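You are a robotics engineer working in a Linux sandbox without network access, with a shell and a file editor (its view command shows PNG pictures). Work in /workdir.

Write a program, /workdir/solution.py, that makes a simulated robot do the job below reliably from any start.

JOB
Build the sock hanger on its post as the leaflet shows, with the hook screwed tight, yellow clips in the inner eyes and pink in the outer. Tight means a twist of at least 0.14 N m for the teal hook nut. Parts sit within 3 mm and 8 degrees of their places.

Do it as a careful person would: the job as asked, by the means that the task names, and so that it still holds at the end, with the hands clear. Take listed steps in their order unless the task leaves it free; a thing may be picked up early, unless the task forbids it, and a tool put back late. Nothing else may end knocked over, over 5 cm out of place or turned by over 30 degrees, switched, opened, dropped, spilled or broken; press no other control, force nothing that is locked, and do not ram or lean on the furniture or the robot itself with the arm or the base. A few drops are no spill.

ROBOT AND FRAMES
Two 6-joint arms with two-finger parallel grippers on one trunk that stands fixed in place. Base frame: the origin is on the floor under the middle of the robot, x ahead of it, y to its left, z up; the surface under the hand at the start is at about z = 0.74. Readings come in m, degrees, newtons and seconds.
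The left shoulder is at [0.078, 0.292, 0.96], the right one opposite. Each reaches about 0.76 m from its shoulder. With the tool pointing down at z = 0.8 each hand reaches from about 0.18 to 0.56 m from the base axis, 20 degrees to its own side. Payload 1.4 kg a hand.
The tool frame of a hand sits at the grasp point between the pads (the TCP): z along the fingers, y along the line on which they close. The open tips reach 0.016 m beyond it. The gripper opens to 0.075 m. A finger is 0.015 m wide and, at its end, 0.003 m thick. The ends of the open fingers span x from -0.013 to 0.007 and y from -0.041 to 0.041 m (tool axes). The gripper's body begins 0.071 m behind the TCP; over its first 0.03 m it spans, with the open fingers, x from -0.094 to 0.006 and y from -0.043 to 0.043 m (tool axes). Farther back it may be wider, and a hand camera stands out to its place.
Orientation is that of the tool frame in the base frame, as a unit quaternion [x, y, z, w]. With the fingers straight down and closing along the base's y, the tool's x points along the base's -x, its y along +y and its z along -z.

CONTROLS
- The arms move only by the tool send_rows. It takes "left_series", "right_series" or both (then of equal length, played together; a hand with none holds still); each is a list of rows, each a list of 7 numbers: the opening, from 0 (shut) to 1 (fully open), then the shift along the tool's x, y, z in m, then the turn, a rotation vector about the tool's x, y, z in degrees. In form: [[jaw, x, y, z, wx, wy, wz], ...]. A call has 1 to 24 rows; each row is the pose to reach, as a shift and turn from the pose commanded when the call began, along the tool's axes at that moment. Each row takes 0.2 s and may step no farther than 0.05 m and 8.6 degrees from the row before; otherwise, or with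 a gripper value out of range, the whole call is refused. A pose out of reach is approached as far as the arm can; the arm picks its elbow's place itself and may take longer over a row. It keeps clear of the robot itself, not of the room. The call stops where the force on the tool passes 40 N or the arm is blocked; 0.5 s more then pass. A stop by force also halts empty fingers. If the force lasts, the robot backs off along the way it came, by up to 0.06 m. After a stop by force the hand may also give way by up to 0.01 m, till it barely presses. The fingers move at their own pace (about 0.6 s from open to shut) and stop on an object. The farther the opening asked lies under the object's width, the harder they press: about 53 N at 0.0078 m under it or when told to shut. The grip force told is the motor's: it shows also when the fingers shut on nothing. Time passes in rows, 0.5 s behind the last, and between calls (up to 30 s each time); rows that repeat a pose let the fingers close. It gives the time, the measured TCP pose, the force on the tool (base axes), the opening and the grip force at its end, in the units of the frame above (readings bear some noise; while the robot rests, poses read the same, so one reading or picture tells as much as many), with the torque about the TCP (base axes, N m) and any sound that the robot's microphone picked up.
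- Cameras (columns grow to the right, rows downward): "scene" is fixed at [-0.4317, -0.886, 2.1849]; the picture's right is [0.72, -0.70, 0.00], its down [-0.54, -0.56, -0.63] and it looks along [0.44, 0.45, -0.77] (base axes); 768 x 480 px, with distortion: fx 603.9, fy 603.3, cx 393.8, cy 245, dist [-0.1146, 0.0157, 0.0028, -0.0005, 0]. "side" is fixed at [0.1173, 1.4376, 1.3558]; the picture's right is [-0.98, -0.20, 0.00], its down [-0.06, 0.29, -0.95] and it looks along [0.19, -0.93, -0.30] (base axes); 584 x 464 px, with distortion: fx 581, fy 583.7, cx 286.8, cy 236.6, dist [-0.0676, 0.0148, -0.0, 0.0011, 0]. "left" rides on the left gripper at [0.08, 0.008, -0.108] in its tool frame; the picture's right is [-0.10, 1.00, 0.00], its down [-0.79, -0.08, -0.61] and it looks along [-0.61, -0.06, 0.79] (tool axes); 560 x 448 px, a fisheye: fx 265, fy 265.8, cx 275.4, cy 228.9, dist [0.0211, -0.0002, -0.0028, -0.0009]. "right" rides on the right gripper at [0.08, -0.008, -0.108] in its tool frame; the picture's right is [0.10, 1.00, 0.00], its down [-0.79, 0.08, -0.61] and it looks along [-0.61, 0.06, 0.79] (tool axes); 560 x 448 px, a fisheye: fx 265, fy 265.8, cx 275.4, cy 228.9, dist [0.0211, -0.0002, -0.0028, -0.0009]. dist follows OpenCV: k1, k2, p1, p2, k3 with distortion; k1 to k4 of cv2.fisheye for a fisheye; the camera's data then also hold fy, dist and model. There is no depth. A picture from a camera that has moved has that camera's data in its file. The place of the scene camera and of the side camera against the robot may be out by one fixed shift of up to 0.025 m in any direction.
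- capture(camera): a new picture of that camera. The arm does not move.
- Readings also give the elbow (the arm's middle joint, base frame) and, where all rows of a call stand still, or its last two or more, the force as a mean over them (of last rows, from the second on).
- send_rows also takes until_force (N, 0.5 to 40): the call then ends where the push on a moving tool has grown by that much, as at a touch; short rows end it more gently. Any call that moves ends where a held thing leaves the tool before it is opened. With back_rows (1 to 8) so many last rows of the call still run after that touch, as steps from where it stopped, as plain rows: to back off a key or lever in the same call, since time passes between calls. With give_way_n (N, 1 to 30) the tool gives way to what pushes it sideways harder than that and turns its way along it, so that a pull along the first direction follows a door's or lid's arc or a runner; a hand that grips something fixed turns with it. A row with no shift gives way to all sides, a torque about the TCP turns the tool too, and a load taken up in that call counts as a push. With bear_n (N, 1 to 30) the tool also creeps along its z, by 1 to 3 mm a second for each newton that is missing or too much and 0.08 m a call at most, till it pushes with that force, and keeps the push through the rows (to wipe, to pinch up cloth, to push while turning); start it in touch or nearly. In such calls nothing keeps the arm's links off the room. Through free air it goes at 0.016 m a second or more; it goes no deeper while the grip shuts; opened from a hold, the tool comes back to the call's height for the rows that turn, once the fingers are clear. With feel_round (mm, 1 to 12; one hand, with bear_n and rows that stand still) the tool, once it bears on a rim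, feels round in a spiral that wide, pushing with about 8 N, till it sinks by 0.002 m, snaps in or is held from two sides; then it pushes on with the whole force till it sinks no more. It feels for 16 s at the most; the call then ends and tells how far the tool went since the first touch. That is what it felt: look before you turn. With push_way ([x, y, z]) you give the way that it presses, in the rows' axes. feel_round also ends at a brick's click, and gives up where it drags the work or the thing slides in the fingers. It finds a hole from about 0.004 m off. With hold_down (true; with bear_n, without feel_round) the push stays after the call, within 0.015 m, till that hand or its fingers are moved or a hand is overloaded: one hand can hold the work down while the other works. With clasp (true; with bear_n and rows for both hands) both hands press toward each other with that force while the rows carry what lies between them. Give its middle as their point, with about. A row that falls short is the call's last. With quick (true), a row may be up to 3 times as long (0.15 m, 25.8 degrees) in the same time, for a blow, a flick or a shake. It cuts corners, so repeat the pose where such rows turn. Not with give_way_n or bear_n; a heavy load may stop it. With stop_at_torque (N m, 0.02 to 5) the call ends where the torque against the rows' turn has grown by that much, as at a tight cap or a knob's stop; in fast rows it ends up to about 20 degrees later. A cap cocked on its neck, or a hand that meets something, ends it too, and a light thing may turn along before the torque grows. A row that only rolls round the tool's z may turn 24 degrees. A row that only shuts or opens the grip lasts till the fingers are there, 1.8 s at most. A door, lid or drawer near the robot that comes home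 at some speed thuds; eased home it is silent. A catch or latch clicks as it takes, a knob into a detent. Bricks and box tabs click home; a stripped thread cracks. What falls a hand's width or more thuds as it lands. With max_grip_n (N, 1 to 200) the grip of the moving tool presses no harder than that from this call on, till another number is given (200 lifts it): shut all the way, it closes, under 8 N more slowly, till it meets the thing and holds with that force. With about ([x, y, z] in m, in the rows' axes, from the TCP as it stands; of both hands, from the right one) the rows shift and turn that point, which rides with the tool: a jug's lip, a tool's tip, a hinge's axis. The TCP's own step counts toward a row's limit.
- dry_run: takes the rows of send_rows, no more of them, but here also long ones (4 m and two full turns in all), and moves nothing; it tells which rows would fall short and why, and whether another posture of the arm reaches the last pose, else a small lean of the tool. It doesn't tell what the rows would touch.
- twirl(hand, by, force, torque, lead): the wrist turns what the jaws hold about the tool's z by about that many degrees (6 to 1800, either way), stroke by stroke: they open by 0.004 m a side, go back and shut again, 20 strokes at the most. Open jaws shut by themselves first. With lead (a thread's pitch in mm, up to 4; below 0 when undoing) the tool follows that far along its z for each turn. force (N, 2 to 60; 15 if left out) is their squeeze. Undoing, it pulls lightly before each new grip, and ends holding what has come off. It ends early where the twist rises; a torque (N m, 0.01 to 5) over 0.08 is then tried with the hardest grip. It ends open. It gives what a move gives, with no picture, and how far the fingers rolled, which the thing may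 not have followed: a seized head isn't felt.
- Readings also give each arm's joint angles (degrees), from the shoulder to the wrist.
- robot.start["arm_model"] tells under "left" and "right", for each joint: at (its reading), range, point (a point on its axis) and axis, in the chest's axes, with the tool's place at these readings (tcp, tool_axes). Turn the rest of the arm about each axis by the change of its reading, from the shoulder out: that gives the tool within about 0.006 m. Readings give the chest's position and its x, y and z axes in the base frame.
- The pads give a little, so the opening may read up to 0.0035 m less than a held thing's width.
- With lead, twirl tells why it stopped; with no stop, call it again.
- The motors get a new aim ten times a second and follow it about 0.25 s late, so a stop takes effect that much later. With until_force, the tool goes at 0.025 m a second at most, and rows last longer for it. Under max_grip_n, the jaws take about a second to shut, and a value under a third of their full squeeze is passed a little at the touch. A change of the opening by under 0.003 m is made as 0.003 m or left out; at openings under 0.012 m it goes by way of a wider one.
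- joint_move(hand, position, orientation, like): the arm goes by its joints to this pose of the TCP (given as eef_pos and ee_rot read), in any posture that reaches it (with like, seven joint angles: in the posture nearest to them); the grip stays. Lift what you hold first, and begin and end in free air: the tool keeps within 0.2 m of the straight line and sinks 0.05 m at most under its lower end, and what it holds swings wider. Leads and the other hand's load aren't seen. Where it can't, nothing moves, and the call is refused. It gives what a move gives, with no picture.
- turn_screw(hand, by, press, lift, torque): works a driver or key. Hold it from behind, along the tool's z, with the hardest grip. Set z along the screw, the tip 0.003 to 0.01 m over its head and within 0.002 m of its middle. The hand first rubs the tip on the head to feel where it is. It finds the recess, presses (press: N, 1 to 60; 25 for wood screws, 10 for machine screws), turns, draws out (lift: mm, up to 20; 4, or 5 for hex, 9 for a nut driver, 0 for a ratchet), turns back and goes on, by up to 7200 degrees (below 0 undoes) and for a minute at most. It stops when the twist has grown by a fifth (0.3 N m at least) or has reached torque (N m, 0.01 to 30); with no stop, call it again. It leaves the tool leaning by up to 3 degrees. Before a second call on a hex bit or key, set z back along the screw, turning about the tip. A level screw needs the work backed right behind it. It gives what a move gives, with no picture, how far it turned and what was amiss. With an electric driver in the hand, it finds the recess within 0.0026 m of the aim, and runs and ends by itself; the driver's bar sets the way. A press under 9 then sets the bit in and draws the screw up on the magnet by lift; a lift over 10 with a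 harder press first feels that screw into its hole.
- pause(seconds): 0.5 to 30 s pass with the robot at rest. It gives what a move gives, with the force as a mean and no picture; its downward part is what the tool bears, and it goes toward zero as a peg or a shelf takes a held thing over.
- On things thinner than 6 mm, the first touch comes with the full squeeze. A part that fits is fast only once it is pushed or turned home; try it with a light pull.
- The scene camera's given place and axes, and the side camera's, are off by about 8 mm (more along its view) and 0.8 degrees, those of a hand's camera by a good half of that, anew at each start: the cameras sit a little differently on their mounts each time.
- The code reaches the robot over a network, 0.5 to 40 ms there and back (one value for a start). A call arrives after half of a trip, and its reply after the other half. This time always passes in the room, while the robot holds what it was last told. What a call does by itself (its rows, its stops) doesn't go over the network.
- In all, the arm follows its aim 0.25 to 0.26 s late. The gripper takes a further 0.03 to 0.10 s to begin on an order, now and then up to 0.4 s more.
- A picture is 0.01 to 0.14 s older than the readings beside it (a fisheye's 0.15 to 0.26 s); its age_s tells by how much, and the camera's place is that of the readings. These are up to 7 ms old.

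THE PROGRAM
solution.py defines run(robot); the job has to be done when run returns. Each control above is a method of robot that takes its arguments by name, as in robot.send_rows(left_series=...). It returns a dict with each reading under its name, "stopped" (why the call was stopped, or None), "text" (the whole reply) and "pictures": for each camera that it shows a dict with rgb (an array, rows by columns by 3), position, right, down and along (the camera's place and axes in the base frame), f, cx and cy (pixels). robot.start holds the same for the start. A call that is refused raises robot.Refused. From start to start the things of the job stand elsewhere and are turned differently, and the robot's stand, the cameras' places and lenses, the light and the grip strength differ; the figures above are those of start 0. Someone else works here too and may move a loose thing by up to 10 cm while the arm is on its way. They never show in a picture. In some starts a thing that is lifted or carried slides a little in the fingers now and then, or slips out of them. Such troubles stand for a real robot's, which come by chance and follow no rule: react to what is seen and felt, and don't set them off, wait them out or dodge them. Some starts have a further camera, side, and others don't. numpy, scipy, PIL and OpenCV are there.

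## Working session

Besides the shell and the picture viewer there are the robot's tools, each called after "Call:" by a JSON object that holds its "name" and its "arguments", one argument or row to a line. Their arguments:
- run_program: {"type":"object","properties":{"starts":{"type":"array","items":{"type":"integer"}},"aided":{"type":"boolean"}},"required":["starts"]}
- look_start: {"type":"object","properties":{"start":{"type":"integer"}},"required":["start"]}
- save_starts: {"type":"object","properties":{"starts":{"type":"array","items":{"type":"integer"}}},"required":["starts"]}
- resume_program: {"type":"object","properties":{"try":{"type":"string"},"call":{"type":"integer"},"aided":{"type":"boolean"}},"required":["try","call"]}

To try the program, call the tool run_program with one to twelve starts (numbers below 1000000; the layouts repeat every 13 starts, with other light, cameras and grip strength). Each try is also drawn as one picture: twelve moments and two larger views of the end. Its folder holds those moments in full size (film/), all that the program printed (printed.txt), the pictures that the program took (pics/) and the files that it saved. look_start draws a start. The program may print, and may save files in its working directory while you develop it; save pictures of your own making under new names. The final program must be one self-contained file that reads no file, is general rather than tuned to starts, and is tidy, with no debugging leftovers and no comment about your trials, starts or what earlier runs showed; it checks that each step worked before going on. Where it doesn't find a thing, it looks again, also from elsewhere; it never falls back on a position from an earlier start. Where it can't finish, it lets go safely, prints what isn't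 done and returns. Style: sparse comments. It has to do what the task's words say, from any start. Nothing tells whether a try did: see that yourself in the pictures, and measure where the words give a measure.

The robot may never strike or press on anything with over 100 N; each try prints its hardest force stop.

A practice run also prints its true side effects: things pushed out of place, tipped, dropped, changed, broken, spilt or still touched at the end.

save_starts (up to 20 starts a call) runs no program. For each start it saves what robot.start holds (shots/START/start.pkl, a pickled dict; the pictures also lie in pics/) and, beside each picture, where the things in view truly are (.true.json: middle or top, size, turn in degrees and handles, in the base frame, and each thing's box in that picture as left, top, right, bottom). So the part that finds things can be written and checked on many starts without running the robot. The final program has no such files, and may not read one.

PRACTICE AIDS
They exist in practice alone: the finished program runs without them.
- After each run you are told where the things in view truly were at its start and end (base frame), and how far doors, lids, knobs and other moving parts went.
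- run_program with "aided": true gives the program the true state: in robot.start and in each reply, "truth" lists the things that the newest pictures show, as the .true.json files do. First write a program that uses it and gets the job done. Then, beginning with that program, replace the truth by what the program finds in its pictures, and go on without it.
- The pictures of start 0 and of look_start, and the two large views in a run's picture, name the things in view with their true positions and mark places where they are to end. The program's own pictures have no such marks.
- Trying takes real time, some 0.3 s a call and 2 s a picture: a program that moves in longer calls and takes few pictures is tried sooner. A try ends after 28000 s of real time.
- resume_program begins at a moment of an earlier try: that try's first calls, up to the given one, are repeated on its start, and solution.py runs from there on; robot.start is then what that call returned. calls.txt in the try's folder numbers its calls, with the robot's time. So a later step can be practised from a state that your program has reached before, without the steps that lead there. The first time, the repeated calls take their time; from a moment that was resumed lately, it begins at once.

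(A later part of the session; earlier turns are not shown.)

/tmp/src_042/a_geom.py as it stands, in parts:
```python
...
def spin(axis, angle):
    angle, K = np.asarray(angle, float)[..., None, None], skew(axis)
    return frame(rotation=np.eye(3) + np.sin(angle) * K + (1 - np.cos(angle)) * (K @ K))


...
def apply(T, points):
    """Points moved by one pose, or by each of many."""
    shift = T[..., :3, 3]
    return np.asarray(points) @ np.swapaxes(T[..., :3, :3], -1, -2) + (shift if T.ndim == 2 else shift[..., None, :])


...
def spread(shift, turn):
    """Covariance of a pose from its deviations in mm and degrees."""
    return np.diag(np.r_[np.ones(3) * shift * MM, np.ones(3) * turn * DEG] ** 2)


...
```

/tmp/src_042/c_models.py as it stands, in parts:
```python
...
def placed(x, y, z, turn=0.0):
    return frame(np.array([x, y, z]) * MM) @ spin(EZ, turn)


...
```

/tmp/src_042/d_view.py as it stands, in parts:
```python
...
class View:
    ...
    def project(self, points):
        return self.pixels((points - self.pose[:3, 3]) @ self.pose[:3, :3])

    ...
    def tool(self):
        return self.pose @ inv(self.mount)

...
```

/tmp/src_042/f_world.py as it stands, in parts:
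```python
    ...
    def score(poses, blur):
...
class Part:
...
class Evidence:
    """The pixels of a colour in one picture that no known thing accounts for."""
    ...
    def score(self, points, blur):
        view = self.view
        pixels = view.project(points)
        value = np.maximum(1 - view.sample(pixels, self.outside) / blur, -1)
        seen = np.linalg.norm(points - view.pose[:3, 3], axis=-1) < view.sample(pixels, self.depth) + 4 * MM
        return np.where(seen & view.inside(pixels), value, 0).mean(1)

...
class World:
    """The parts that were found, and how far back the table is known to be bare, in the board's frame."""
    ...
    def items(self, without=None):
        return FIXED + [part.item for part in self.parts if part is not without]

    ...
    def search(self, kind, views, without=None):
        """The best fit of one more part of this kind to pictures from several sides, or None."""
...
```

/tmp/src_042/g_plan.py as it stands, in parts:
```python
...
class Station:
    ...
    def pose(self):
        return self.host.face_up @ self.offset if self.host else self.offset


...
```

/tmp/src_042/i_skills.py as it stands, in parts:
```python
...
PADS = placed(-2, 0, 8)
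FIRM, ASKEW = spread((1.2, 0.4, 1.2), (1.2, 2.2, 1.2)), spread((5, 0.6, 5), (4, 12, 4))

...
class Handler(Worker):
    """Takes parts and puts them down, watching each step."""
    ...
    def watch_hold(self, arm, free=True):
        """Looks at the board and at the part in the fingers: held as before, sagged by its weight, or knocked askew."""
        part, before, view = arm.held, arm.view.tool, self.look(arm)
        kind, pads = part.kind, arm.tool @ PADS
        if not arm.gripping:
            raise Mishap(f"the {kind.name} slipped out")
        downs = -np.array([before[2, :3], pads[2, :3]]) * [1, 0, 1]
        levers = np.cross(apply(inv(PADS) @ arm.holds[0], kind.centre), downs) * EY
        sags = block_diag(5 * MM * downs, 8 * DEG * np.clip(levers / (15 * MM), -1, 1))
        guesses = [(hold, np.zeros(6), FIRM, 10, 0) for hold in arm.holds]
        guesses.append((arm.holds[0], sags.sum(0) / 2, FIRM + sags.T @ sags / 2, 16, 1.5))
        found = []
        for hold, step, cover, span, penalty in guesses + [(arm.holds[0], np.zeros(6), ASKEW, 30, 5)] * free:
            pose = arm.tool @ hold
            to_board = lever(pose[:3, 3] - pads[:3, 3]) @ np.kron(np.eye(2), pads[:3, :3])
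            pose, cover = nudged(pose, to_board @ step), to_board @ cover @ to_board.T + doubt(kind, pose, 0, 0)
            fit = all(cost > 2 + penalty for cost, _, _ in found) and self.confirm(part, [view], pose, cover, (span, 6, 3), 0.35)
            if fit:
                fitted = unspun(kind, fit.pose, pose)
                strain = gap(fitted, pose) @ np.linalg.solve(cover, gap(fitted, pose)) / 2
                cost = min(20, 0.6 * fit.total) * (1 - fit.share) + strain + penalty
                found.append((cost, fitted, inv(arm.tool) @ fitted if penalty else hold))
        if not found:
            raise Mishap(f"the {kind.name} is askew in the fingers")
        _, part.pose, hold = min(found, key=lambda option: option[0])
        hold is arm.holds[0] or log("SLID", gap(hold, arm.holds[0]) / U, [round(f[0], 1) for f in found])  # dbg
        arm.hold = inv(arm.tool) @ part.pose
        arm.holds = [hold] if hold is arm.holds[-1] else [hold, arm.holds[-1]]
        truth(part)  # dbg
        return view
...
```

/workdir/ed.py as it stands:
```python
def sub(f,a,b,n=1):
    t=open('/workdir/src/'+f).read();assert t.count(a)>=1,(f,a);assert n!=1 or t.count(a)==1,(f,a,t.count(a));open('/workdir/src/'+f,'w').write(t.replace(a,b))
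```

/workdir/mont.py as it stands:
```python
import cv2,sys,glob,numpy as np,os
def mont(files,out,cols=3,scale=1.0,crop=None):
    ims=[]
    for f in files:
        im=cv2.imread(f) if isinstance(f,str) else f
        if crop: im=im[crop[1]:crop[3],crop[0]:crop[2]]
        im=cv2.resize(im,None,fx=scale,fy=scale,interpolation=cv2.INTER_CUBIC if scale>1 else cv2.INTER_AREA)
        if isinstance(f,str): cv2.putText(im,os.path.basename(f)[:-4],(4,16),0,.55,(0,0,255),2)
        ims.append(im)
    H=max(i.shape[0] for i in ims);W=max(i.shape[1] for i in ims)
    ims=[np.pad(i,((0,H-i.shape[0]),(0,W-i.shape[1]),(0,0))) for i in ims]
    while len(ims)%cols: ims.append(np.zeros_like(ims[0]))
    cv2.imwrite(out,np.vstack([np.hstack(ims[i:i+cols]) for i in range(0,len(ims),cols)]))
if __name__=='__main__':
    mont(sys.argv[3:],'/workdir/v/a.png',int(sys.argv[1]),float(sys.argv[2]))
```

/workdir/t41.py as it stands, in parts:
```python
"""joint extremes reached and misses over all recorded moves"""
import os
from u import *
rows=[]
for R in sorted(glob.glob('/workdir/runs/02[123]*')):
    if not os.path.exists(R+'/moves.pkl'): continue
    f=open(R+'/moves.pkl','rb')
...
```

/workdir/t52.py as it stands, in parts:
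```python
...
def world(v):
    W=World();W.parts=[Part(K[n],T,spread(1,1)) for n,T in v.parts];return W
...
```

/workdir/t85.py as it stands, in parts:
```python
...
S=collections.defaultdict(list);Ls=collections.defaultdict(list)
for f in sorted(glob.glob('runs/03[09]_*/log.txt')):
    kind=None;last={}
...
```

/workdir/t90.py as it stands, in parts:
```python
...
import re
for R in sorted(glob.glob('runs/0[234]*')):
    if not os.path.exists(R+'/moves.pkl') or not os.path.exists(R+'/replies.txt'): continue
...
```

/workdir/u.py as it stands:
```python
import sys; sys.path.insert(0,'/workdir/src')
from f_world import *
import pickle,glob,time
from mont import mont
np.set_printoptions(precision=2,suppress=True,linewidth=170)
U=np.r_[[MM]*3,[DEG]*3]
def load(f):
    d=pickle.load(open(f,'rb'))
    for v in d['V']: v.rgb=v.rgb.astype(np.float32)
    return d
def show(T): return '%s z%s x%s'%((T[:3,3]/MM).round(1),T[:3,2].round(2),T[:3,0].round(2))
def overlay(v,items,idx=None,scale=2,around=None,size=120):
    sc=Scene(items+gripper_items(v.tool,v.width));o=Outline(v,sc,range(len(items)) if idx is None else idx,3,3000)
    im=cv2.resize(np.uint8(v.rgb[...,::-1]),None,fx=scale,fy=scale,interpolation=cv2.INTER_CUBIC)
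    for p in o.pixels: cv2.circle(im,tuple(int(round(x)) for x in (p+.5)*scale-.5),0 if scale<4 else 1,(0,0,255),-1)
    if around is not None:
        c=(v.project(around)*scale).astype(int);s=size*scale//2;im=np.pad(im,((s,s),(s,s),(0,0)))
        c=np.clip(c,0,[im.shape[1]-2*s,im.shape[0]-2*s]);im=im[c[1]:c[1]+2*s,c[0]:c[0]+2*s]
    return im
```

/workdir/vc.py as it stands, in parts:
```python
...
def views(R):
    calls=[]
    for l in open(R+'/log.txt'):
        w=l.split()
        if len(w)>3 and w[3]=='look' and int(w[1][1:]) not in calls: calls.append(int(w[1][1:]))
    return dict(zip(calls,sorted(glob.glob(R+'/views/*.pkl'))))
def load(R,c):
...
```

View /workdir/v/a.png

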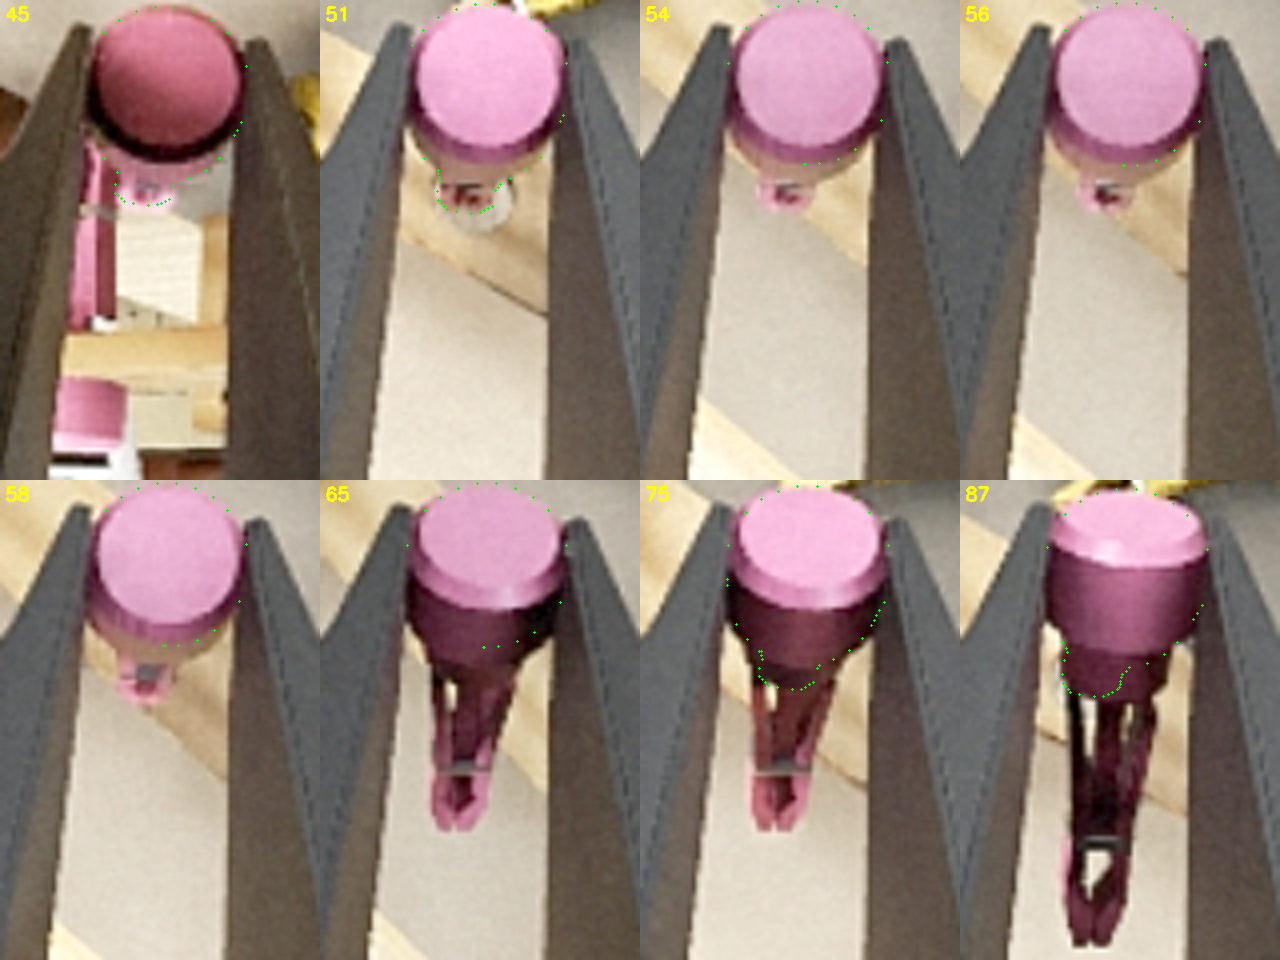

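```bash
cd /workdir; sed -n '/def search/,$p' src/f_world.py; sed -n '/^class World/,/def fit(/p' src/f_world.py; sed -n '/^class Kind/,/^class Part/p' src/c_models.py | head -50; sed -n '/^class Scene/,$p' src/b_solids.py; grep -n -A8 "^def doubt\|^def apart" src/*.py
```

```text
    def search(self, kind, views, without=None):
        """The best fit of one more part of this kind to pictures from several sides, or None."""
        evidence = [Evidence(self, view, kind.colour, without) for view in views]

        def score(poses, blur):
            points = apply(poses, kind.core)
            sunk = np.maximum(TABLE_TOP * MM - points[..., 2].min(1), 0) / (15 * MM)
            return sum(e.score(points, blur) - sunk for e in evidence) - 9 * ~on_table(poses[:, :3, 3])

        def trials():
            seats = np.concatenate([kind.stows, PLACES[kind]])
            if kind is NUT:
                seats = np.array([poses[score(poses, 3).argmax()] for poses in seats[:, None] @ turns(48)])
            yield from ((pose, 1.5, 1.5, 1.15) for pose in seats[score(seats, 3) > (0 if kind is DISC else 0.15)])
            for freedom, shift, turn, favour in ((LEVEL, (3, 3, 0.8), (2, 2, 6), 1.0), (FREE, 3, 6, 0.85)):
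                poses = np.concatenate([e.guesses(kind, 5000 // len(views), freedom is FREE, self.rng) for e in evidence])
                poses = poses[np.argsort(-score(poses, 5))[:400]] if len(poses) else poses
                for _ in range(3):
                    if len(poses):
                        near = apart(kind, poses, poses[0]) < 25 * MM
                        found, values = anneal(score, poses[near], [(6, 10, 5), (4, 7, 3), (2.5, 4, 2), (1.5, 3, 1.5), (1, 1, 1)],
                                               self.rng, 20, 300, freedom)
                        poses = poses[~near]
                        twins = [found[0]] + ([found[0] @ LOOKALIKES[kind]] if kind in LOOKALIKES else [])
                        yield from ((pose, shift, turn, favour) for pose in twins if values[0] > 0.2)

        best, most = None, 0
        for pose, shift, turn, favour in trials():
            fit = self.fit(kind, views, pose, doubt(kind, pose, shift, turn), without, spans=(9, 6, 3))
            shown, missing = sum(e.tally(kind, fit.pose) for e in evidence)
            if favour > 1 and fit.share > 0.75 and fit.count > 50 and shown > 100 + 20 * missing and apart(kind, pose, fit.pose) < 3 * MM:
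                return fit
            room = self.distance(apply(fit.pose, kind.skin), without).min()
            value = (shown - 2 * missing) * favour * math.sqrt(fit.share) * (1 if favour > 1 or abs(room) < 3 * MM else 0.7)
            if value > most and shown > 100 and fit.share > 0.5 and fit.count > 25 and self.from_leaflet(fit.pose[:3, 3]) > 0:
                best, most = fit, value
        return best


def on_table(points):
    return (points[:, 0] > -0.24) & (points[:, 0] < 0.3) & (abs(points[:, 1]) < 0.53)


def on_board(points, margin):
    return (abs(points[..., 0] + 0.02) < 0.15 + margin) & (abs(points[..., 1]) < 0.41 + margin)
class World:
    """The parts that were found, and how far back the table is known to be bare, in the board's frame."""

    BACK = np.stack(np.meshgrid(np.arange(175, 300, 5), np.arange(-500, 501, 20), TABLE_TOP), -1)[:, :, 0] * MM

    def __init__(self):
        self.parts, self.rng = [], np.random.default_rng(0)
        self.bare = np.zeros(self.BACK.shape[:2], bool)
        self.foot = self.BACK[:, 0, 0]

    def of(self, kind):
        return [part for part in self.parts if part.kind is kind]

    def missing(self, kind):
        return kind.count - len(self.of(kind))

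    def items(self, without=None):
        return FIXED + [part.item for part in self.parts if part is not without]

    def scene(self, view, first=(), without=None):
        return Scene(list(first) + self.items(without) + gripper_items(view.tool, view.width))

    def note_table(self, view):
        pixels, sights = view.project(self.BACK), self.BACK.reshape(-1, 3) - view.pose[:3, 3]
        seen = self.scene(view).cast(view.pose[:3, 3], unit(sights))[0] > np.linalg.norm(sights, axis=1) - 5 * MM
        plain = cv2.erode(np.float32(view.mask(WOOD) | view.mask(TEAL)), np.ones((2, 2)))
        self.bare |= view.inside(pixels) & (view.sample(pixels, plain) > 0.4) & seen.reshape(self.bare.shape)
        clear = np.cumprod(self.bare, axis=1).sum(1)
        self.foot = self.BACK[0, 0, 0] + 5 * MM * minimum_filter1d(clear, 5)

    def from_leaflet(self, points):
        """Distance from the leaflet, which leans back from where the bare table ends."""
        return np.interp(points[..., 1], self.BACK[:, 0, 1], self.foot) + 0.3 * (points[..., 2] - TABLE_TOP * MM) - points[..., 0]

    def distance(self, points, without=None, far=15 * MM):
        """Signed distance of points from all things, up to a limit."""
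        flat = points.reshape(-1, 3)
        result = np.minimum(np.minimum(self.from_leaflet(flat), flat[:, 1] - AIRER), far)
        for shape, T in self.items(without):
            corners = apply(T, list(itertools.product(*zip(shape.low, shape.high))))
            near = within(flat, corners.min(0) - far, corners.max(0) + far)
            result[near] = np.minimum(result[near], shape.distance(apply(inv(T), flat[near]), far))
        return result.reshape(points.shape[:-1])

    def place_camera(self, view, prior, cover, held=None, **options):
        """Fits the camera's pose to the outline of the board and the hub."""
        hold = held and inv(view.pose) @ held.pose

        def trace(pose, span):
            view.pose = pose
            if held:
                held.pose = pose @ hold
            return [Outline(view, self.scene(view), [0, 1], span)]

        return align(trace, prior, cover, -1, **options)

    def fit(self, kind, views, prior, cover, without=None, **options):
class Kind:
    """A sort of loose part: its shape, the ways it can lie, where it can be stowed, and the turns that don't change it."""

    def __init__(self, name, count, shape, rests, stows, symmetries):
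        self.name, self.count, self.shape, self.colour = name, count, shape, shape.colour[0]
        self.rests, self.stows, self.symmetries = np.array(rests), np.array(stows), np.array(symmetries)
        self.round = len(symmetries) > 2
        cloud = np.random.default_rng(0).uniform(shape.low, shape.high, (20000, 3))
        depth = -shape.distance(cloud)
        self.core, self.centre = thinned(cloud[depth > 1.2 * MM], 60), cloud[depth > 0].mean(0)
        edges = shape.edges[:, 0]
        self.skin = thinned(edges[shape.distance(edges) > -0.3 * MM], 220)


ARM = Kind("hanger arm", 4, arm_shape(), [resting(0)],
           [placed(x, y, RAIL_TOP, turn) for x, turn in ((-135, 0), (-11, math.pi)) for y in np.arange(199, 380, 28.5)],
           [np.eye(4), resting(ARM_THICK, 180)])
DISC = Kind("clamp disc", 1, disc_shape(), [resting(0)], [placed(65, 235, 757)], turns(24))
NUT = Kind("hook nut", 1, nut_shape(), [resting(0), resting(16.5, 102), resting(16.5, -102)],
           [placed(65, 335, MAT_TOP)], [np.eye(4)])
CLIPS = [Kind(f"{name} clip", 4, clip_shape(colour), [resting(10.2, 84), resting(10.2, 84, 90)],
              [placed(x, y, DECK, math.pi / 2) for x in RACKS for y in RACK_HOLES], turns(24))
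         for name, colour in (("yellow", YELLOW), ("pink", PINK))]
INNER_CLIP, OUTER_CLIP = CLIPS
KINDS = [ARM, DISC, NUT] + CLIPS

ARM_PLACES = spin(EZ, SLOTS) @ placed(PEG, 0, DECK)
EYES = {INNER_CLIP: placed(INNER_EYE, 0, ARM_THICK), OUTER_CLIP: placed(OUTER_EYE, 0, ARM_THICK)}
PLACES = {ARM: ARM_PLACES, DISC: placed(0, 0, DECK + ARM_THICK)[None], NUT: placed(0, 0, NUT_SEAT + THREAD)[None],
          **{kind: ARM_PLACES @ eye for kind, eye in EYES.items()}}
ENTRIES = {ARM: (9,), DISC: (20,), NUT: (STUD_TOP + 1 - NUT_SEAT - THREAD,), **dict.fromkeys(CLIPS, (60, 46, 10))}
LOOKALIKES = {ARM: placed(INNER_EYE + OUTER_EYE, 0, 0, math.pi), NUT: spin(EZ, math.pi)}
class Scene:
    """Shapes at their poses, for casting rays."""

    def __init__(self, items):
        self.items = items
        self.owner = np.concatenate([np.full(len(shape.colour), i) for i, (shape, _) in enumerate(items)])
        self.centre = np.concatenate([apply(T, shape.centre) for shape, T in items])
        self.local = inv(np.concatenate([T @ shape.place for shape, T in items]))
        for name in ("colour", "radius", "planes", "tube"):
            setattr(self, name, np.concatenate([getattr(shape, name) for shape, _ in items]))

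    def cast(self, eye, rays):
        """For each ray: the distance, colour and item of the first hit."""
        offset = self.centre - eye
        reach = rays @ offset.T
        near = ((offset ** 2).sum(1) - reach ** 2 < self.radius ** 2) & (reach > -self.radius)
        ray, solid = np.nonzero(near)
        origin = (self.local[:, :3, :3] @ eye + self.local[:, :3, 3])[solid]
        way = np.einsum("nij,nj->ni", self.local[solid, :3, :3], rays[ray])
        is_tube = self.tube[solid, 0] > 0
        distance = np.empty(len(ray))
        distance[is_tube] = hit_tubes(origin[is_tube], way[is_tube], self.tube[solid[is_tube]])
        distance[~is_tube] = hit_hulls(origin[~is_tube], way[~is_tube], self.planes[solid[~is_tube]])
        depth, colour, owner = np.full(len(rays), np.inf), np.full(len(rays), ROOM), np.full(len(rays), -1)
        np.minimum.at(depth, ray, distance)
        first = np.isfinite(distance) & (distance == depth[ray])
        colour[ray[first]], owner[ray[first]] = self.colour[solid[first]], self.owner[solid[first]]
        return depth, colour, owner


def hit_hulls(origin, way, planes):
    height = np.einsum("nkj,nj->nk", planes[..., :3], origin) + planes[..., 3]
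    slope = np.einsum("nkj,nj->nk", planes[..., :3], way) + 1e-12
    t = -height / slope
    enter, leave = np.where(slope < 0, t, -np.inf).max(1), np.where(slope > 0, t, np.inf).min(1)
    return np.where((enter < leave) & (enter > 0), enter, np.inf)


def hit_tubes(origin, way, size):
    a = (way[:, :2] ** 2).sum(1) + 1e-12
    middle = -(origin[:, :2] * way[:, :2]).sum(1) / a
    miss = (origin[:, :2] ** 2).sum(1) - a * middle ** 2
    outer, inner = np.sqrt(np.maximum(size[:, :2].T ** 2 - miss, 0) / a)
    ends = (np.array([[-1], [1]]) * size[:, 2] - origin[:, 2]) / (way[:, 2] + 1e-12)
    enter, leave = np.maximum(middle - outer, ends.min(0)), np.minimum(middle + outer, ends.max(0))
    enter = np.where(abs(enter - middle) < inner, middle + inner, enter)
    return np.where((enter < leave) & (enter > 0), enter, np.inf)
src/f_world.py:52:def doubt(kind, pose, shift, turn):
src/f_world.py-53-    """Covariance of a part's pose; a round one may have any turn about its own axis."""
src/f_world.py-54-    own = np.r_[0, 0, 0, pose[:3, 2]] * 35 * DEG * kind.round
src/f_world.py-55-    return spread(shift, turn) + np.outer(own, own)
src/f_world.py-56-
src/f_world.py-57-
src/f_world.py:58:def apart(kind, first, second):
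src/f_world.py-59-    """How far two poses of a part differ, at the worst of its points."""
src/f_world.py-60-    points = kind.core[:6] * ([0, 0, 1] if kind.round else [1, 0, 0] if kind is ARM else 1)
src/f_world.py-61-    points = points + ARM_THICK / 2 * MM * EZ * (kind is ARM)
src/f_world.py-62-    return np.linalg.norm(apply(first - second, points), axis=-1).max(-1)
src/f_world.py-63-
src/f_world.py-64-
src/f_world.py-65-def supported(kind, pose, cover):
src/f_world.py-66-    """Levels a seated arm, and raises a pose that is sunk into a seat or the mat the way in which the fit is least sure."""
```

```bash
cd /workdir; sed -n 1,51p src/f_world.py; grep -l "watch_hold" t*.py; grep -c SLID runs/0{26,27,28,29,30,31,32,33,35,36,37,38,39,40,41,43}*/log.txt 2>/dev/null | tr '\n' ' ' | sed 's/runs\///g; s/\/log.txt//g'; du -sh runs/040_start2015/views; df -h /workdir | tail -1
```

```text
from e_arm import *


# ---------------------------------------------------------------- where things are

def floor_spots(xs, ys):
    """Points of the fixed things, as seen from far above, and their colours."""
    eye = 10 * EZ
    rays = unit(np.array([(x, y, MAT_TOP) for x in xs for y in ys]) * MM - eye)
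    depth, colour, _ = Scene(FIXED).cast(eye, rays)
    return eye + rays * np.where(colour == ROOM, -(eye[2] - TABLE_TOP * MM) / rays[:, 2], depth)[:, None], colour


def find_mount(views):
    """The camera's pose on the hand, from the outline of the fingers at several openings."""
    def trace(pose, span):
        for view in views:
            view.pose = pose
        return [Outline(view, Scene(gripper_items(np.eye(4), view.width)), [0, 1], span) for view in views]

    return align(trace, views[0].mount, spread(3.5, 0.25), -1, spans=(30, 6, 3, 3))


def rough_camera(view, cover, rng):
    """The camera pose from which floor, table and mat lie as the picture shows them."""
    spots, colour = floor_spots(np.arange(-295, 180, 30), np.arange(-570, 571, 30))
    expected = [np.select([colour == WOOD, colour == ROOM], [1, floor], mat) for floor, mat in ((0, 0.4), (0.3, 0))]
    shown = (view.render([])[0] > 0.3).astype(np.float32)
    rgb = unclipped(view.rgb)
    warmth = rgb @ ([1, 1, -2] / np.percentile(rgb[shown > 0], 40, axis=0))
    images = [np.float32(np.clip(warmth, *np.percentile(warmth[shown > 0], [10, 92]))), view.rgb[..., 0]]

    def score(poses, blur):
        pixels = view.pixels(apply(inv(poses), spots))
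        weight = view.sample(pixels, shown) * view.inside(pixels) + 1e-6
        total = 0
        for image, model in zip(images, expected):
            pair = [view.sample(pixels, cv2.GaussianBlur(image, (0, 0), blur)), model + 0 * weight]
            pair = [v - np.average(v, axis=1, weights=weight)[:, None] for v in pair]
            sums = [(weight * pair[i] * pair[j]).sum(1) for i, j in ((0, 1), (0, 0), (1, 1))]
            total = total + sums[0] / np.sqrt(sums[1] * sums[2] + 1e-9)
        steps = np.c_[(poses - view.pose)[:, :3, 3], rotvec(poses[:, :3, :3] @ view.pose[:3, :3].T)]
        return total * weight.mean(1) ** 0.3 - 0.02 * (steps @ np.linalg.inv(cover) * steps).sum(1)

    poses = nudged(view.pose, rng.multivariate_normal(np.zeros(6), cover, 3000))
    return anneal(score, poses, [(25, 2, 6), (15, 1.5, 5), (10, 1, 4), (6, 0.7, 3), (4, 0.4, 2)], rng, tries=600)[0][0]


LEVEL, FREE = np.array([1, 1, 0, 0, 0, 1]), np.ones(6)


026_start132:0 026_start135:3 026_start136:0 026_start138:4 027_start144:0 027_start145:2 027_start149:0 027_start154:1 028_start159:14 028_start163:1 028_start164:3 028_start168:0 030_start169:0 030_start179:3 030_start180:0 030_start181:9 031_start180:0 032_start180:1 033_start180:0 035_start2005:0 036_start2005:0 037_start2005:0 038_start2005:1 039_start2006:4 039_start2007:9 039_start2008:2 039_start2010:10 039_start2011:3 039_start2014:0 040_start2011:0 040_start2015:0 040_start2016:6 040_start2026:9 041_start2011:0 043_start2024:2 043_start3012:3 140M	runs/040_start2015/views
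/dev/vda        252G   18G   64G  22% /
```

```bash
cd /workdir; sed -n '65,/^class World/p' src/f_world.py; cat rl.sh; grep -n "SLID" runs/039_start2007/log.txt runs/039_start2010/log.txt runs/040_start2026/log.txt runs/040_start2016/log.txt| sed 's/np.float64//g; s/runs\/0//; s/.log.txt:[0-9]*://' | cut -c1-130
```

```text
def supported(kind, pose, cover):
    """Levels a seated arm, and raises a pose that is sunk into a seat or the mat the way in which the fit is least sure."""
    seats = np.concatenate([kind.stows, PLACES[kind][:4 * (kind is not NUT)]])
    middles, middle = apply(seats, kind.centre[None])[:, 0], apply(pose, kind.centre)
    seated = np.linalg.norm(middles - middle, axis=1) < 8 * MM
    if kind is ARM and seated.any() and abs(pose[2, 1]) < 0.2:
        pose = pose @ frame(kind.centre) @ spin(EX, -math.atan(pose[2, 1] / pose[2, 2])) @ frame(-kind.centre)
    point = middle if seated.any() else min(apply(pose, kind.skin), key=lambda point: point[2])
    floor = middles[seated][0, 2] if seated.any() else (MAT_TOP if on_board(point, -5 * MM) else TABLE_TOP) * MM
    height = lever(point - pose[:3, 3])[2]
    return nudged(pose, cover @ height / (height @ cover @ height) * np.clip(floor - point[2], 0, 4 * MM))


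class Part:
    def __init__(self, kind, pose, cover):
        self.kind, self.pose, self.cover = kind, pose, cover

    @property
    def item(self):
        return self.kind.shape, self.pose

    @property
    def face_up(self):
        return max(self.pose @ self.kind.symmetries, key=lambda pose: pose[2, 2])

    @property
    def centre(self):
        return apply(self.pose, self.kind.centre)


class Evidence:
    """The pixels of a colour in one picture that no known thing accounts for."""

    def __init__(self, world, view, colour, without):
        self.view = view
        depth, painted, _ = view.render(world.items(without))
        rows, columns = np.nonzero(view.mask(colour))
        shown = np.zeros(depth.shape, np.uint8)
        shown[rows, columns] = 1
        foreign = (painted == ROOM) | (depth == 0) | (cv2.dilate(np.uint8(painted == colour), np.ones((7, 7))) > 0)
        foreign[rows, columns] |= world.from_leaflet(view.on_level(np.column_stack([columns, rows]), TABLE_TOP * MM)) < -8 * MM
        self.spare = cv2.morphologyEx(shown * ~foreign, cv2.MORPH_OPEN, np.ones((2, 2)))
        self.outside = cv2.distanceTransform(1 - self.spare, cv2.DIST_L2, 3)
        unclear = np.where(shown, foreign, view.possible(colour))
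        self.depth = np.float32(np.where(unclear, 0, np.minimum(depth, 9)))

    def score(self, points, blur):
        view = self.view
        pixels = view.project(points)
        value = np.maximum(1 - view.sample(pixels, self.outside) / blur, -1)
        seen = np.linalg.norm(points - view.pose[:3, 3], axis=-1) < view.sample(pixels, self.depth) + 4 * MM
        return np.where(seen & view.inside(pixels), value, 0).mean(1)

    def tally(self, kind, pose):
        """Of the pixels that the part would cover: how many show its colour, and how many clearly don't."""
        view = self.view
        corners = view.project(apply(pose, kind.skin))
        low, high = np.maximum(corners.min(0), 0).astype(int), np.minimum(corners.max(0) + 1, self.depth.shape[::-1]).astype(int)
        x, y = (a.ravel() for a in np.meshgrid(np.arange(low[0], high[0]), np.arange(low[1], high[1])))
        depth, colour, _ = Scene([(kind.shape, pose)]).cast(view.pose[:3, 3], view.rays(np.column_stack([x, y])))
        outside = self.outside[y, x][(depth < self.depth[y, x] + 2 * MM) & (colour == kind.colour)]
        return np.array([(outside == 0).sum(), (outside > 1.5).sum()])

    def guesses(self, kind, count, tumbled, rng):
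        """Poses that put some point of the part on a spare pixel."""
        pixels = np.argwhere(self.spare)[:, ::-1]
        if len(pixels) < 10:
            return np.zeros((0, 4, 4))
        poses = spin(EZ, rng.uniform(0, 2 * math.pi, count)) @ kind.rests[rng.integers(len(kind.rests), size=count)]
        floor = rng.choice([TABLE_TOP, MAT_TOP, MAT_TOP, RAIL_TOP if kind is ARM else MAT_TOP], count)
        if tumbled:
            poses[::2, :3, :3] = Rotation.random(len(poses[::2]), rng).as_matrix()
            floor = TABLE_TOP + 100 * rng.random(count) ** 2
        anchors = np.einsum("nij,nj->ni", poses[:, :3, :3], kind.core[rng.integers(len(kind.core), size=count)])
        heights = floor * MM + poses[:, 2, 3] + anchors[:, 2]
        poses[:, :3, 3] = self.view.on_level(pixels[rng.integers(len(pixels), size=count)], heights[:, None]) - anchors
        return poses


class World:
#!/bin/bash
# rl.sh RUNDIR [exclude] : compact log
grep -v -E " (FOUND|CHECKP${2:+|$2})" runs/$1*/log.txt -h | sed -E 's/^ *[0-9]+ //; s/ t[0-9]+ / /; s/ +/ /g; s/\. / /g; s/\.\]/]/g; s/\[ /[/g; s/ \]/]/g; s/ x\[[^]]*\]//g; s/-0 /0 /g; s/hanger //; s/(yellow|pink) clip/\1/; s/confirm/cf/; s/mine-true/m-t/; s/\.0 tilt/ tilt/' | cut -c1-130
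39_start2007 233 c51 t108 SLID [-1.2  0.   2.5  0.1  3.1  0.1] [(5.8), (5.2)]
39_start2007 255 c59 t115 SLID [-0.8  0.3  3.4  0.2  3.9  0.2] [(6.2), (14.1), (5.5)]
39_start2007 368 c82 t147 SLID [ 2.  -0.3 -5.9 -0.3 -7.  -0.3] [(14.7), (11.4), (18.3), (16.3)]
39_start2007 432 c96 t171 SLID [ 0.3 -0.2 -2.7  0.5 -9.3  0.7] [(19.0), (12.5), (13.0)]
39_start2007 541 c122 t215 SLID [3.9 0.  4.4 0.  8.  0. ] [(6.2), (1.5)]
39_start2007 571 c127 t226 SLID [-4.5  0.4  1.9 -0.3  0.1 -0.3] [(6.2), (6.7), (4.7)]
39_start2007 583 c131 t229 SLID [ 0.7 -0.4 -6.4  0.3 -8.1  0.3] [(3.3), (3.0)]
39_start20072807 c609 t959 SLID [ 0.   0.   0.5 -0.3 -0.3 -0.1] [(7.6), (7.6), (13.0)]
39_start20072900 c628 t984 SLID [-0.  -0.  -0.5  0.3  0.3  0.1] [(3.6), (2.4)]
39_start2010 670 c122 t260 SLID [-2.8 -0.3  0.4  1.2  7.5  3.3] [(16.2), (19.2), (11.9)]
39_start2010 737 c139 t282 SLID [-1.   0.4  1.8 -0.1 -4.5  0.2] [(4.0), (3.9)]
39_start2010 774 c146 t294 SLID [ 1.  -0.4 -1.8  0.1  4.5 -0.2] [(5.1), (4.6), (6.3)]
39_start20101623 c388 t594 SLID [-10.5  -1.3   0.8   0.5   0.2   7.7] [(28.5), (14.1), (12.6)]
39_start20103775 c771 t1177 SLID [ 2.3  0.1  5.3 -0.1 -3.3  0.1] [(12.9), (8.5)]
39_start20103849 c786 t1192 SLID [-2.3 -0.1 -5.3  0.1  3.3 -0.1] [(6.9), (3.3)]
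39_start20103868 c789 t1197 SLID [ 2.3  0.1  4.8 -0.2 -2.3  0.2] [(11.4), (7.0)]
39_start20103875 c791 t1199 SLID [-2.3 -0.1 -4.8  0.2  2.3 -0.2] [(5.4), (1.9)]
39_start20103881 c793 t1200 SLID [ 2.6  0.1  4.6 -0.2 -2.5  0.2] [(12.2), (6.7)]
39_start20103901 c796 t1208 SLID [-2.6 -0.1 -4.6  0.2  2.5 -0.2] [(9.0), (1.7)]
40_start2026 286 c66 t130 SLID [0.5 0.  2.1 0.4 8.3 0.4] [(5.9), (5.3)]
40_start2026 317 c71 t141 SLID [-0.5 -0.  -2.1 -0.4 -8.3 -0.4] [(3.7), (3.4)]
40_start2026 323 c73 t142 SLID [ 1.1 -0.2 -1.7  0.1 -0.3  0.1] [(6.1), (3.3)]
40_start2026 330 c75 t144 SLID [-1.1  0.2  1.7 -0.1  0.3 -0.1] [(7.7), (7.2), (14.8), (13.3)]
40_start2026 361 c85 t154 SLID [-1.2  0.   5.8 -0.5  7.  -1.2] [(11.3), (10.5)]
40_start20261406 c343 t546 SLID [ 2.1 -0.1 -0.2  0.3  6.7 -0.4] [(9.8), (7.2), (8.3)]
40_start20261532 c369 t594 SLID [-0.  -0.5  2.2  0.4  7.3 -1.6] [(10.7), (7.9), (10.3)]
40_start20263098 c729 t1168 SLID [-0.2 -0.2  0.3  0.1 -1.3  0. ] [(6.1), (5.0)]
40_start20263104 c731 t1170 SLID [ 0.2  0.2 -0.3 -0.1  1.3 -0. ] [(2.8), (1.9)]
40_start2016 964 c173 t384 SLID [-2.3  0.1  3.4 -0.2  2.2  0.2] [(5.4), (4.0)]
40_start20161028 c192 t402 SLID [ 2.3 -0.1 -3.4  0.2 -2.2 -0.2] [(6.1), (4.7), (6.2)]
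40_start20161913 c417 t751 SLID [ 0.6 -0.1  1.1  0.1 -3.2 -0.2] [(5.3), (5.2)]
40_start20161922 c420 t754 SLID [-0.6  0.1 -1.1 -0.1  3.2  0.2] [(6.4), (5.8), (12.2)]
40_start20162935 c609 t1100 SLID [ 0.3 -0.1 -0.8 -0.2  0.1 -0. ] [(3.5), (3.4)]
40_start20163527 c785 t1331 SLID [-0.6  0.  -2.4 -0.1 -0.7 -0. ] [(7.9), (3.8)]
```

```bash
cd /workdir; cat > t93.py <<'EOF'
"""collect carries of clips: views, truth, free flag"""
from u import *
from vc import views
import re,os
out=[]
for R in sorted(glob.glob('runs/0[234]*')):
    if R<'runs/026' or not os.path.exists(R+'/log.txt') or not os.path.exists(R+'/views'): continue
    lines=[l.split(None,3) for l in open(R+'/log.txt') if re.match(r' *\d+ c\d+ t\d+ ',l)]
    V=views(R)
    if len(V)!=len(glob.glob(R+'/views/*.pkl')): print('skip',R);continue
    carry=None;step=None
    for _,c,t,text in lines:
        c=int(c[1:])
        if text.startswith('STEP'): step=text;carry=None
        elif text.startswith('grip') and step and 'clip' in step:
            z=[float(x) for x in re.search(r' z\[([^]]*)\]',step).group(1).split()]
            carry=dict(run=R,name=' '.join(step.split()[1:3]),lying=abs(z[2])<.6,looks=[]);out.append(carry)
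        elif carry is not None:
            if text.startswith('look') and not (carry['looks'] and carry['looks'][-1]['c']==c): carry['looks'].append(dict(c=c,file=V[c],free=True,truth=None))
            elif text.startswith('TRUTH') and carry['looks'] and carry['looks'][-1]['truth'] is None:
                a=re.findall(r'\[([^]]*)\]',text);k=carry['looks'][-1]
                k['truth']=np.array(a[0].split(),float);k['old']=np.array(a[1].split(),float);k['tilt']=float(re.search(r'tilt (\S+)',text).group(1).replace('None','0'))
            elif re.match('line (46|10)|seat',text): carry['looks'][-1]['free']=False
            if re.match('seat|MISHAP|CHECKP',text): carry=None
good=[]
for k in out:
    looks=[]
    for l in k['looks']:
        v=pickle.load(open(l['file'],'rb'))
        if v.width>25*MM or l['truth'] is None: break
        looks.append(l)
    k['looks']=looks
    if len(looks)>1: good.append(k)
pickle.dump(good,open('/tmp/carries.pkl','wb'))
for ly in (0,1): print(ly,sum(k['lying']==ly for k in good),sum(len(k['looks']) for k in good if k['lying']==ly))
for k in good:
    e=[np.linalg.norm(l['old'][:2]) for l in k['looks']]
    if max(e)>3.5: print(k['run'][5:],k['name'][:4],int(k['lying']),k['looks'][0]['c'],' '.join('%.0f'%x for x in e))
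EOF
python3 t93.py
```

```text
0 189 1389
1 49 362
026_start132 yell 1 55 10 11 10
026_start138 pink 1 72 2 8 9 9 11 11 11 11 14
027_start154 pink 0 588 1 0 0 3 0 4 3 1 3 3 4 9
027_start154 pink 0 699 10 11 11
027_start154 pink 0 750 10 12 13
027_start154 pink 0 833 12 5 5 6 5 4
028_start159 yell 1 48 0 5 6 2 1 0 4 0 1 1 2 1
030_start169 yell 0 387 2 1 4 1 1 1 0 0 1
038_start2005 pink 0 426 4 3 4 3 2 2 2 3 2
039_start2007 yell 1 46 1 2 6 2 6 7 6 6 6 8 17 9 10 10 9 6
039_start2007 yell 1 122 2 7 7 0 0 1 0 1 1 0
039_start2007 yell 0 609 2 3 2 1 4 2 1 1
039_start2011 pink 1 50 3 1 0 0 1 2 3 1 3 3 4 2 4 4
040_start2015 pink 0 556 1 1 1 4 1 1 1 1 2 2 1 2 1 1
040_start2016 yell 1 168 0 5 5 4 4 4
040_start2026 pink 1 66 1 0 3 1 1 0 1 4 4 5 5 4 3 3 3
043_start3012 pink 1 45 1 8 8 7 11 19 19 19 13 12 14 13 10 20 20 20 19 21 23
```

```bash
cd /workdir; cat > t94.py <<'EOF'
"""t94.py TAG part n [filter]: replay watch_hold on stored carries"""
from u import *
import j_build,i_skills,f_world
from j_build import *
verbose=len(sys.argv)>4
i_skills.log=(lambda *a: print('     ',*a)) if verbose else (lambda *a: None);i_skills.truth=lambda p:None
C=pickle.load(open('/tmp/carries.pkl','rb'))
C=[k for i,k in enumerate(C) if k['lying'] or i%3==0 or max(np.linalg.norm(l['old'][:2]) for l in k['looks'])>3.5]
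if verbose: C=[k for k in C if '%s:%d'%(k['run'][5:],k['looks'][0]['c']) in sys.argv[4:]]
class A:
    gripping=True
res={};t0=time.time()
for k in C[int(sys.argv[2])::int(sys.argv[3])]:
    h=Handler.__new__(Handler);h.world=World();arm=A();kind=next(x for x in KINDS if x.name==k['name']);part=None;errs=[]
    for l in k['looks']:
        v=pickle.load(open(l['file'],'rb'));v.rgb=v.rgb.astype(np.float32)
        parts=[Part(next(x for x in KINDS if x.name==n),p,spread(1,1)) for n,p in v.parts]
        held=min((p for p in parts if p.kind is kind),key=lambda p:np.linalg.norm(p.pose[:3,3]-v.tool[:3,3]))
        if part is None:
            part=held;arm.held=part;arm.hold=inv(v.tool)@part.pose;arm.holds=[arm.hold]
            prev=sorted(glob.glob(k['run']+'/views/*.pkl'));arm.view=pickle.load(open(prev[prev.index(l['file'])-1],'rb'))
        h.world.parts=[p for p in parts if p is not held]+[part]
        def look(a,v=v):
            a.view=v;a.tool=v.tool;a.held.pose=a.tool@a.hold;return v
        h.look=look
        try: h.watch_hold(arm,l['free'])
        except Mishap: errs.append(np.full(3,np.nan));break
        sh=kind.shape;errs.append(apply(part.pose,(sh.low+sh.high)/2)/MM-l['truth'])
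        if verbose: print(l['c'],l['free'],'err',errs[-1].round(1),'old',l['old'],'tilt',l['tilt'])
    res[k['run'][5:],k['looks'][0]['c'],k['lying']]=np.array(errs)
if not verbose: pickle.dump(res,open('/tmp/hold_%s_%s.pkl'%(sys.argv[1],sys.argv[2]),'wb'))
print('done',len(res),'%.0fs'%(time.time()-t0))
EOF
cat > t95.py <<'EOF'
"""compare replays"""
import sys,glob,pickle,numpy as np
R=[]
for tag in sys.argv[1:]:
    r={}
    for f in glob.glob('/tmp/hold_%s_?.pkl'%tag): r.update(pickle.load(open(f,'rb')))
    R.append(r)
    for ly in (0,1):
        e=np.concatenate([np.linalg.norm(x[:,:2],axis=1) for k,x in r.items() if k[2]==ly])
        print(tag,'lying' if ly else 'upright',len(e),'lost',np.isnan(e).sum(),'pct',np.nanpercentile(e,[50,75,90,95]).round(2),'>2.5:',(e>2.5).sum(),'>4:',(e>4).sum())
for k in sorted(R[0]):
    es=[np.linalg.norm(r[k][:,:2],axis=1) for r in R[-2:]]
    if any(np.isnan(e).any() or e.max()>3.5 for e in es):
        print('%s:%d'%k[:2],int(k[2]),' | '.join(' '.join('%.0f'%x for x in e) for e in es))
EOF
cat > two.sh <<'EOF'
#!/bin/bash
export OMP_NUM_THREADS=1
timeout 560 python3 t94.py $1 0 2 & timeout 560 python3 t94.py $1 1 2; wait
EOF
chmod +x two.sh; ./two.sh base; python3 t95.py base
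```

```text
done 60 24s
done 60 26s
base upright 518 lost 0 pct [0.86 1.28 2.04 2.81] >2.5: 34 >4: 15
base lying 362 lost 0 pct [0.93 2.09 6.03 9.87] >2.5: 80 >4: 57
026_start132:55 1 9 11 10
026_start138:72 1 2 5 4 7 7 6 6 6 4
027_start154:76 1 0 4 1 0 0 1 1 1 2 1
027_start154:525 0 1 2 4 1 2 1 2 1
027_start154:588 0 1 0 0 1 0 0 1 1 1 0 1 11
027_start154:699 0 10 11 11
027_start154:750 0 10 12 13
027_start154:833 0 12 5 5 6 5 4
028_start159:48 1 0 5 6 2 1 0 4 0 1 1 2 1
030_start169:387 0 2 1 4 1 1 1 0 0 1
038_start2005:426 0 4 3 4 3 2 2 2 3 2
039_start2007:46 1 1 2 6 2 6 7 6 6 6 8 17 9 10 10 9 6
039_start2007:122 1 2 7 7 0 0 1 0 1 1 0
039_start2007:609 0 2 3 1 1 4 2 1 1
039_start2011:50 1 3 1 1 0 1 2 4 1 3 3 4 2 4 4
040_start2015:556 0 1 1 1 4 1 1 1 1 2 2 1 2 1 1
040_start2016:168 1 0 5 5 4 4 4
040_start2026:66 1 1 0 3 1 1 0 1 4 4 5 5 4 3 3 3
043_start3012:45 1 1 8 8 7 11 19 19 19 13 12 14 13 10 20 20 20 19 21 23
```

```bash
cd /workdir; python3 - <<'EOF'
from ed import sub
sub('f_world.py', '''    def guesses(self, kind, count, tumbled, rng):
''', '''    def covered(self, kind, pose):
        """How many spare pixels lie within or just beside the hull of a part."""
        corners, area = cv2.convexHull(self.view.project(apply(pose, kind.skin)).round().astype(np.int32)), np.zeros_like(self.spare)
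        cv2.polylines(cv2.fillConvexPoly(area, corners, 1), [corners], True, 1, 3)
        return cv2.countNonZero(area & self.spare)

    def guesses(self, kind, count, tumbled, rng):
''')
sub('i_skills.py', '''        guesses = [(hold, np.zeros(6), FIRM, 10, 0) for hold in arm.holds]
        guesses.append((arm.holds[0], sags.sum(0) / 2, FIRM + sags.T @ sags / 2, 16, 1.5))
        found = []
        for hold, step, cover, span, penalty in guesses + [(arm.holds[0], np.zeros(6), ASKEW, 30, 5)] * free:
''', '''        guesses = [(hold, np.zeros(6), FIRM, spans, 0) for hold in arm.holds for spans in ((10, 6, 3), (3, 3))[:1 + (kind in CLIPS)]]
        guesses.append((arm.holds[0], sags.sum(0) / 2, FIRM + sags.T @ sags / 2, (16, 6, 3), 1.5))
        guesses += [(arm.holds[0], np.zeros(6), ASKEW, (30, 6, 3), 5)] * free
        evidence, most, found = kind in CLIPS and Evidence(self.world, view, kind.colour, part), 0, []
        if evidence:
            poses = arm.tool @ SWINGS @ arm.holds[0]
            counts = np.array([evidence.covered(kind, pose) for pose in poses])
            best = (counts / PX + PB * evidence.score(apply(poses, kind.core), 2) - PC * abs(SWINGS[:, 0, 2])).argmax()
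            most = counts[best]
            guesses.append((SWINGS[best] @ arm.holds[0], np.zeros(6), SWUNG, (10, 6, 3), 5))
        for hold, step, cover, spans, penalty in guesses:
''')
sub('i_skills.py', "cover, (span, 6, 3), 0.35)", "cover, spans, 0.35)")
sub('i_skills.py', '''                found.append((cost, fitted,''', '''                cost += evidence and max(most - evidence.covered(kind, fitted), 0) / PX
                log("   cost %.1f strain %.1f" % (cost, strain), spans, penalty, evidence and most - evidence.covered(kind, fitted))  # dbg
                found.append((cost, fitted,''')
sub('i_skills.py', '''FIRM, ASKEW =''', '''import os
PX, PB, PC = (float(os.environ.get(k, v)) for k, v in (("PX", 15), ("PB", 20), ("PC", 3)))
SWINGS = np.array([PADS @ placed(x, 0, z) @ spin(EY, angle * DEG) @ inv(PADS) for x in (-2.5, 0, 2.5) for z in (-2.5, 0, 2.5) for angle in range(-72, 73, 4)])
SWUNG = spread((2.5, 0.6, 2.5), (3, 4, 3))
FIRM, ASKEW =''')
EOF
./two.sh v1; python3 t95.py base v1
```

```text
done 60 102s
done 60 111s
base upright 518 lost 0 pct [0.86 1.28 2.04 2.81] >2.5: 34 >4: 15
base lying 362 lost 0 pct [0.93 2.09 6.03 9.87] >2.5: 80 >4: 57
v1 upright 518 lost 0 pct [0.83 1.21 1.77 2.31] >2.5: 21 >4: 14
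v1 lying 362 lost 0 pct [0.73 1.32 2.46 4.32] >2.5: 36 >4: 20
026_start132:55 1 9 11 10 | 10 11 10
026_start138:72 1 2 5 4 7 7 6 6 6 4 | 1 5 7 5 8 1 0 0 1
027_start154:76 1 0 4 1 0 0 1 1 1 2 1 | 1 0 1 1 0 1 0 0 1 1
027_start154:525 0 1 2 4 1 2 1 2 1 | 1 2 1 1 1 1 2 1
027_start154:588 0 1 0 0 1 0 0 1 1 1 0 1 11 | 1 0 0 0 0 0 1 1 1 0 1 11
027_start154:699 0 10 11 11 | 10 11 11
027_start154:750 0 10 12 13 | 9 12 13
027_start154:833 0 12 5 5 6 5 4 | 12 5 5 6 5 4
028_start159:48 1 0 5 6 2 1 0 4 0 1 1 2 1 | 0 2 1 2 1 1 0 0 1 1 2 1
030_start169:387 0 2 1 4 1 1 1 0 0 1 | 2 1 1 1 1 1 0 0 1
038_start2005:426 0 4 3 4 3 2 2 2 3 2 | 4 3 2 3 2 2 2 3 2
039_start2007:46 1 1 2 6 2 6 7 6 6 6 8 17 9 10 10 9 6 | 1 1 8 8 8 8 1 1 0 1 1 0 0 0 1 0
039_start2007:122 1 2 7 7 0 0 1 0 1 1 0 | 1 1 0 0 0 1 0 0 1 0
039_start2007:609 0 2 3 1 1 4 2 1 1 | 2 2 1 1 4 1 1 1
039_start2011:50 1 3 1 1 0 1 2 4 1 3 3 4 2 4 4 | 3 1 1 0 1 2 4 1 3 3 4 2 4 4
040_start2015:556 0 1 1 1 4 1 1 1 1 2 2 1 2 1 1 | 1 1 1 1 1 1 1 1 2 2 1 2 1 1
040_start2016:168 1 0 5 5 4 4 4 | 0 5 5 5 4 4
040_start2026:66 1 1 0 3 1 1 0 1 4 4 5 5 4 3 3 3 | 1 0 3 1 1 0 1 1 2 1 1 1 2 2 1
043_start3012:45 1 1 8 8 7 11 19 19 19 13 12 14 13 10 20 20 20 19 21 23 | 1 8 8 7 1 1 1 0 0 0 1 1 0 0 0 0 0 1 1
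```

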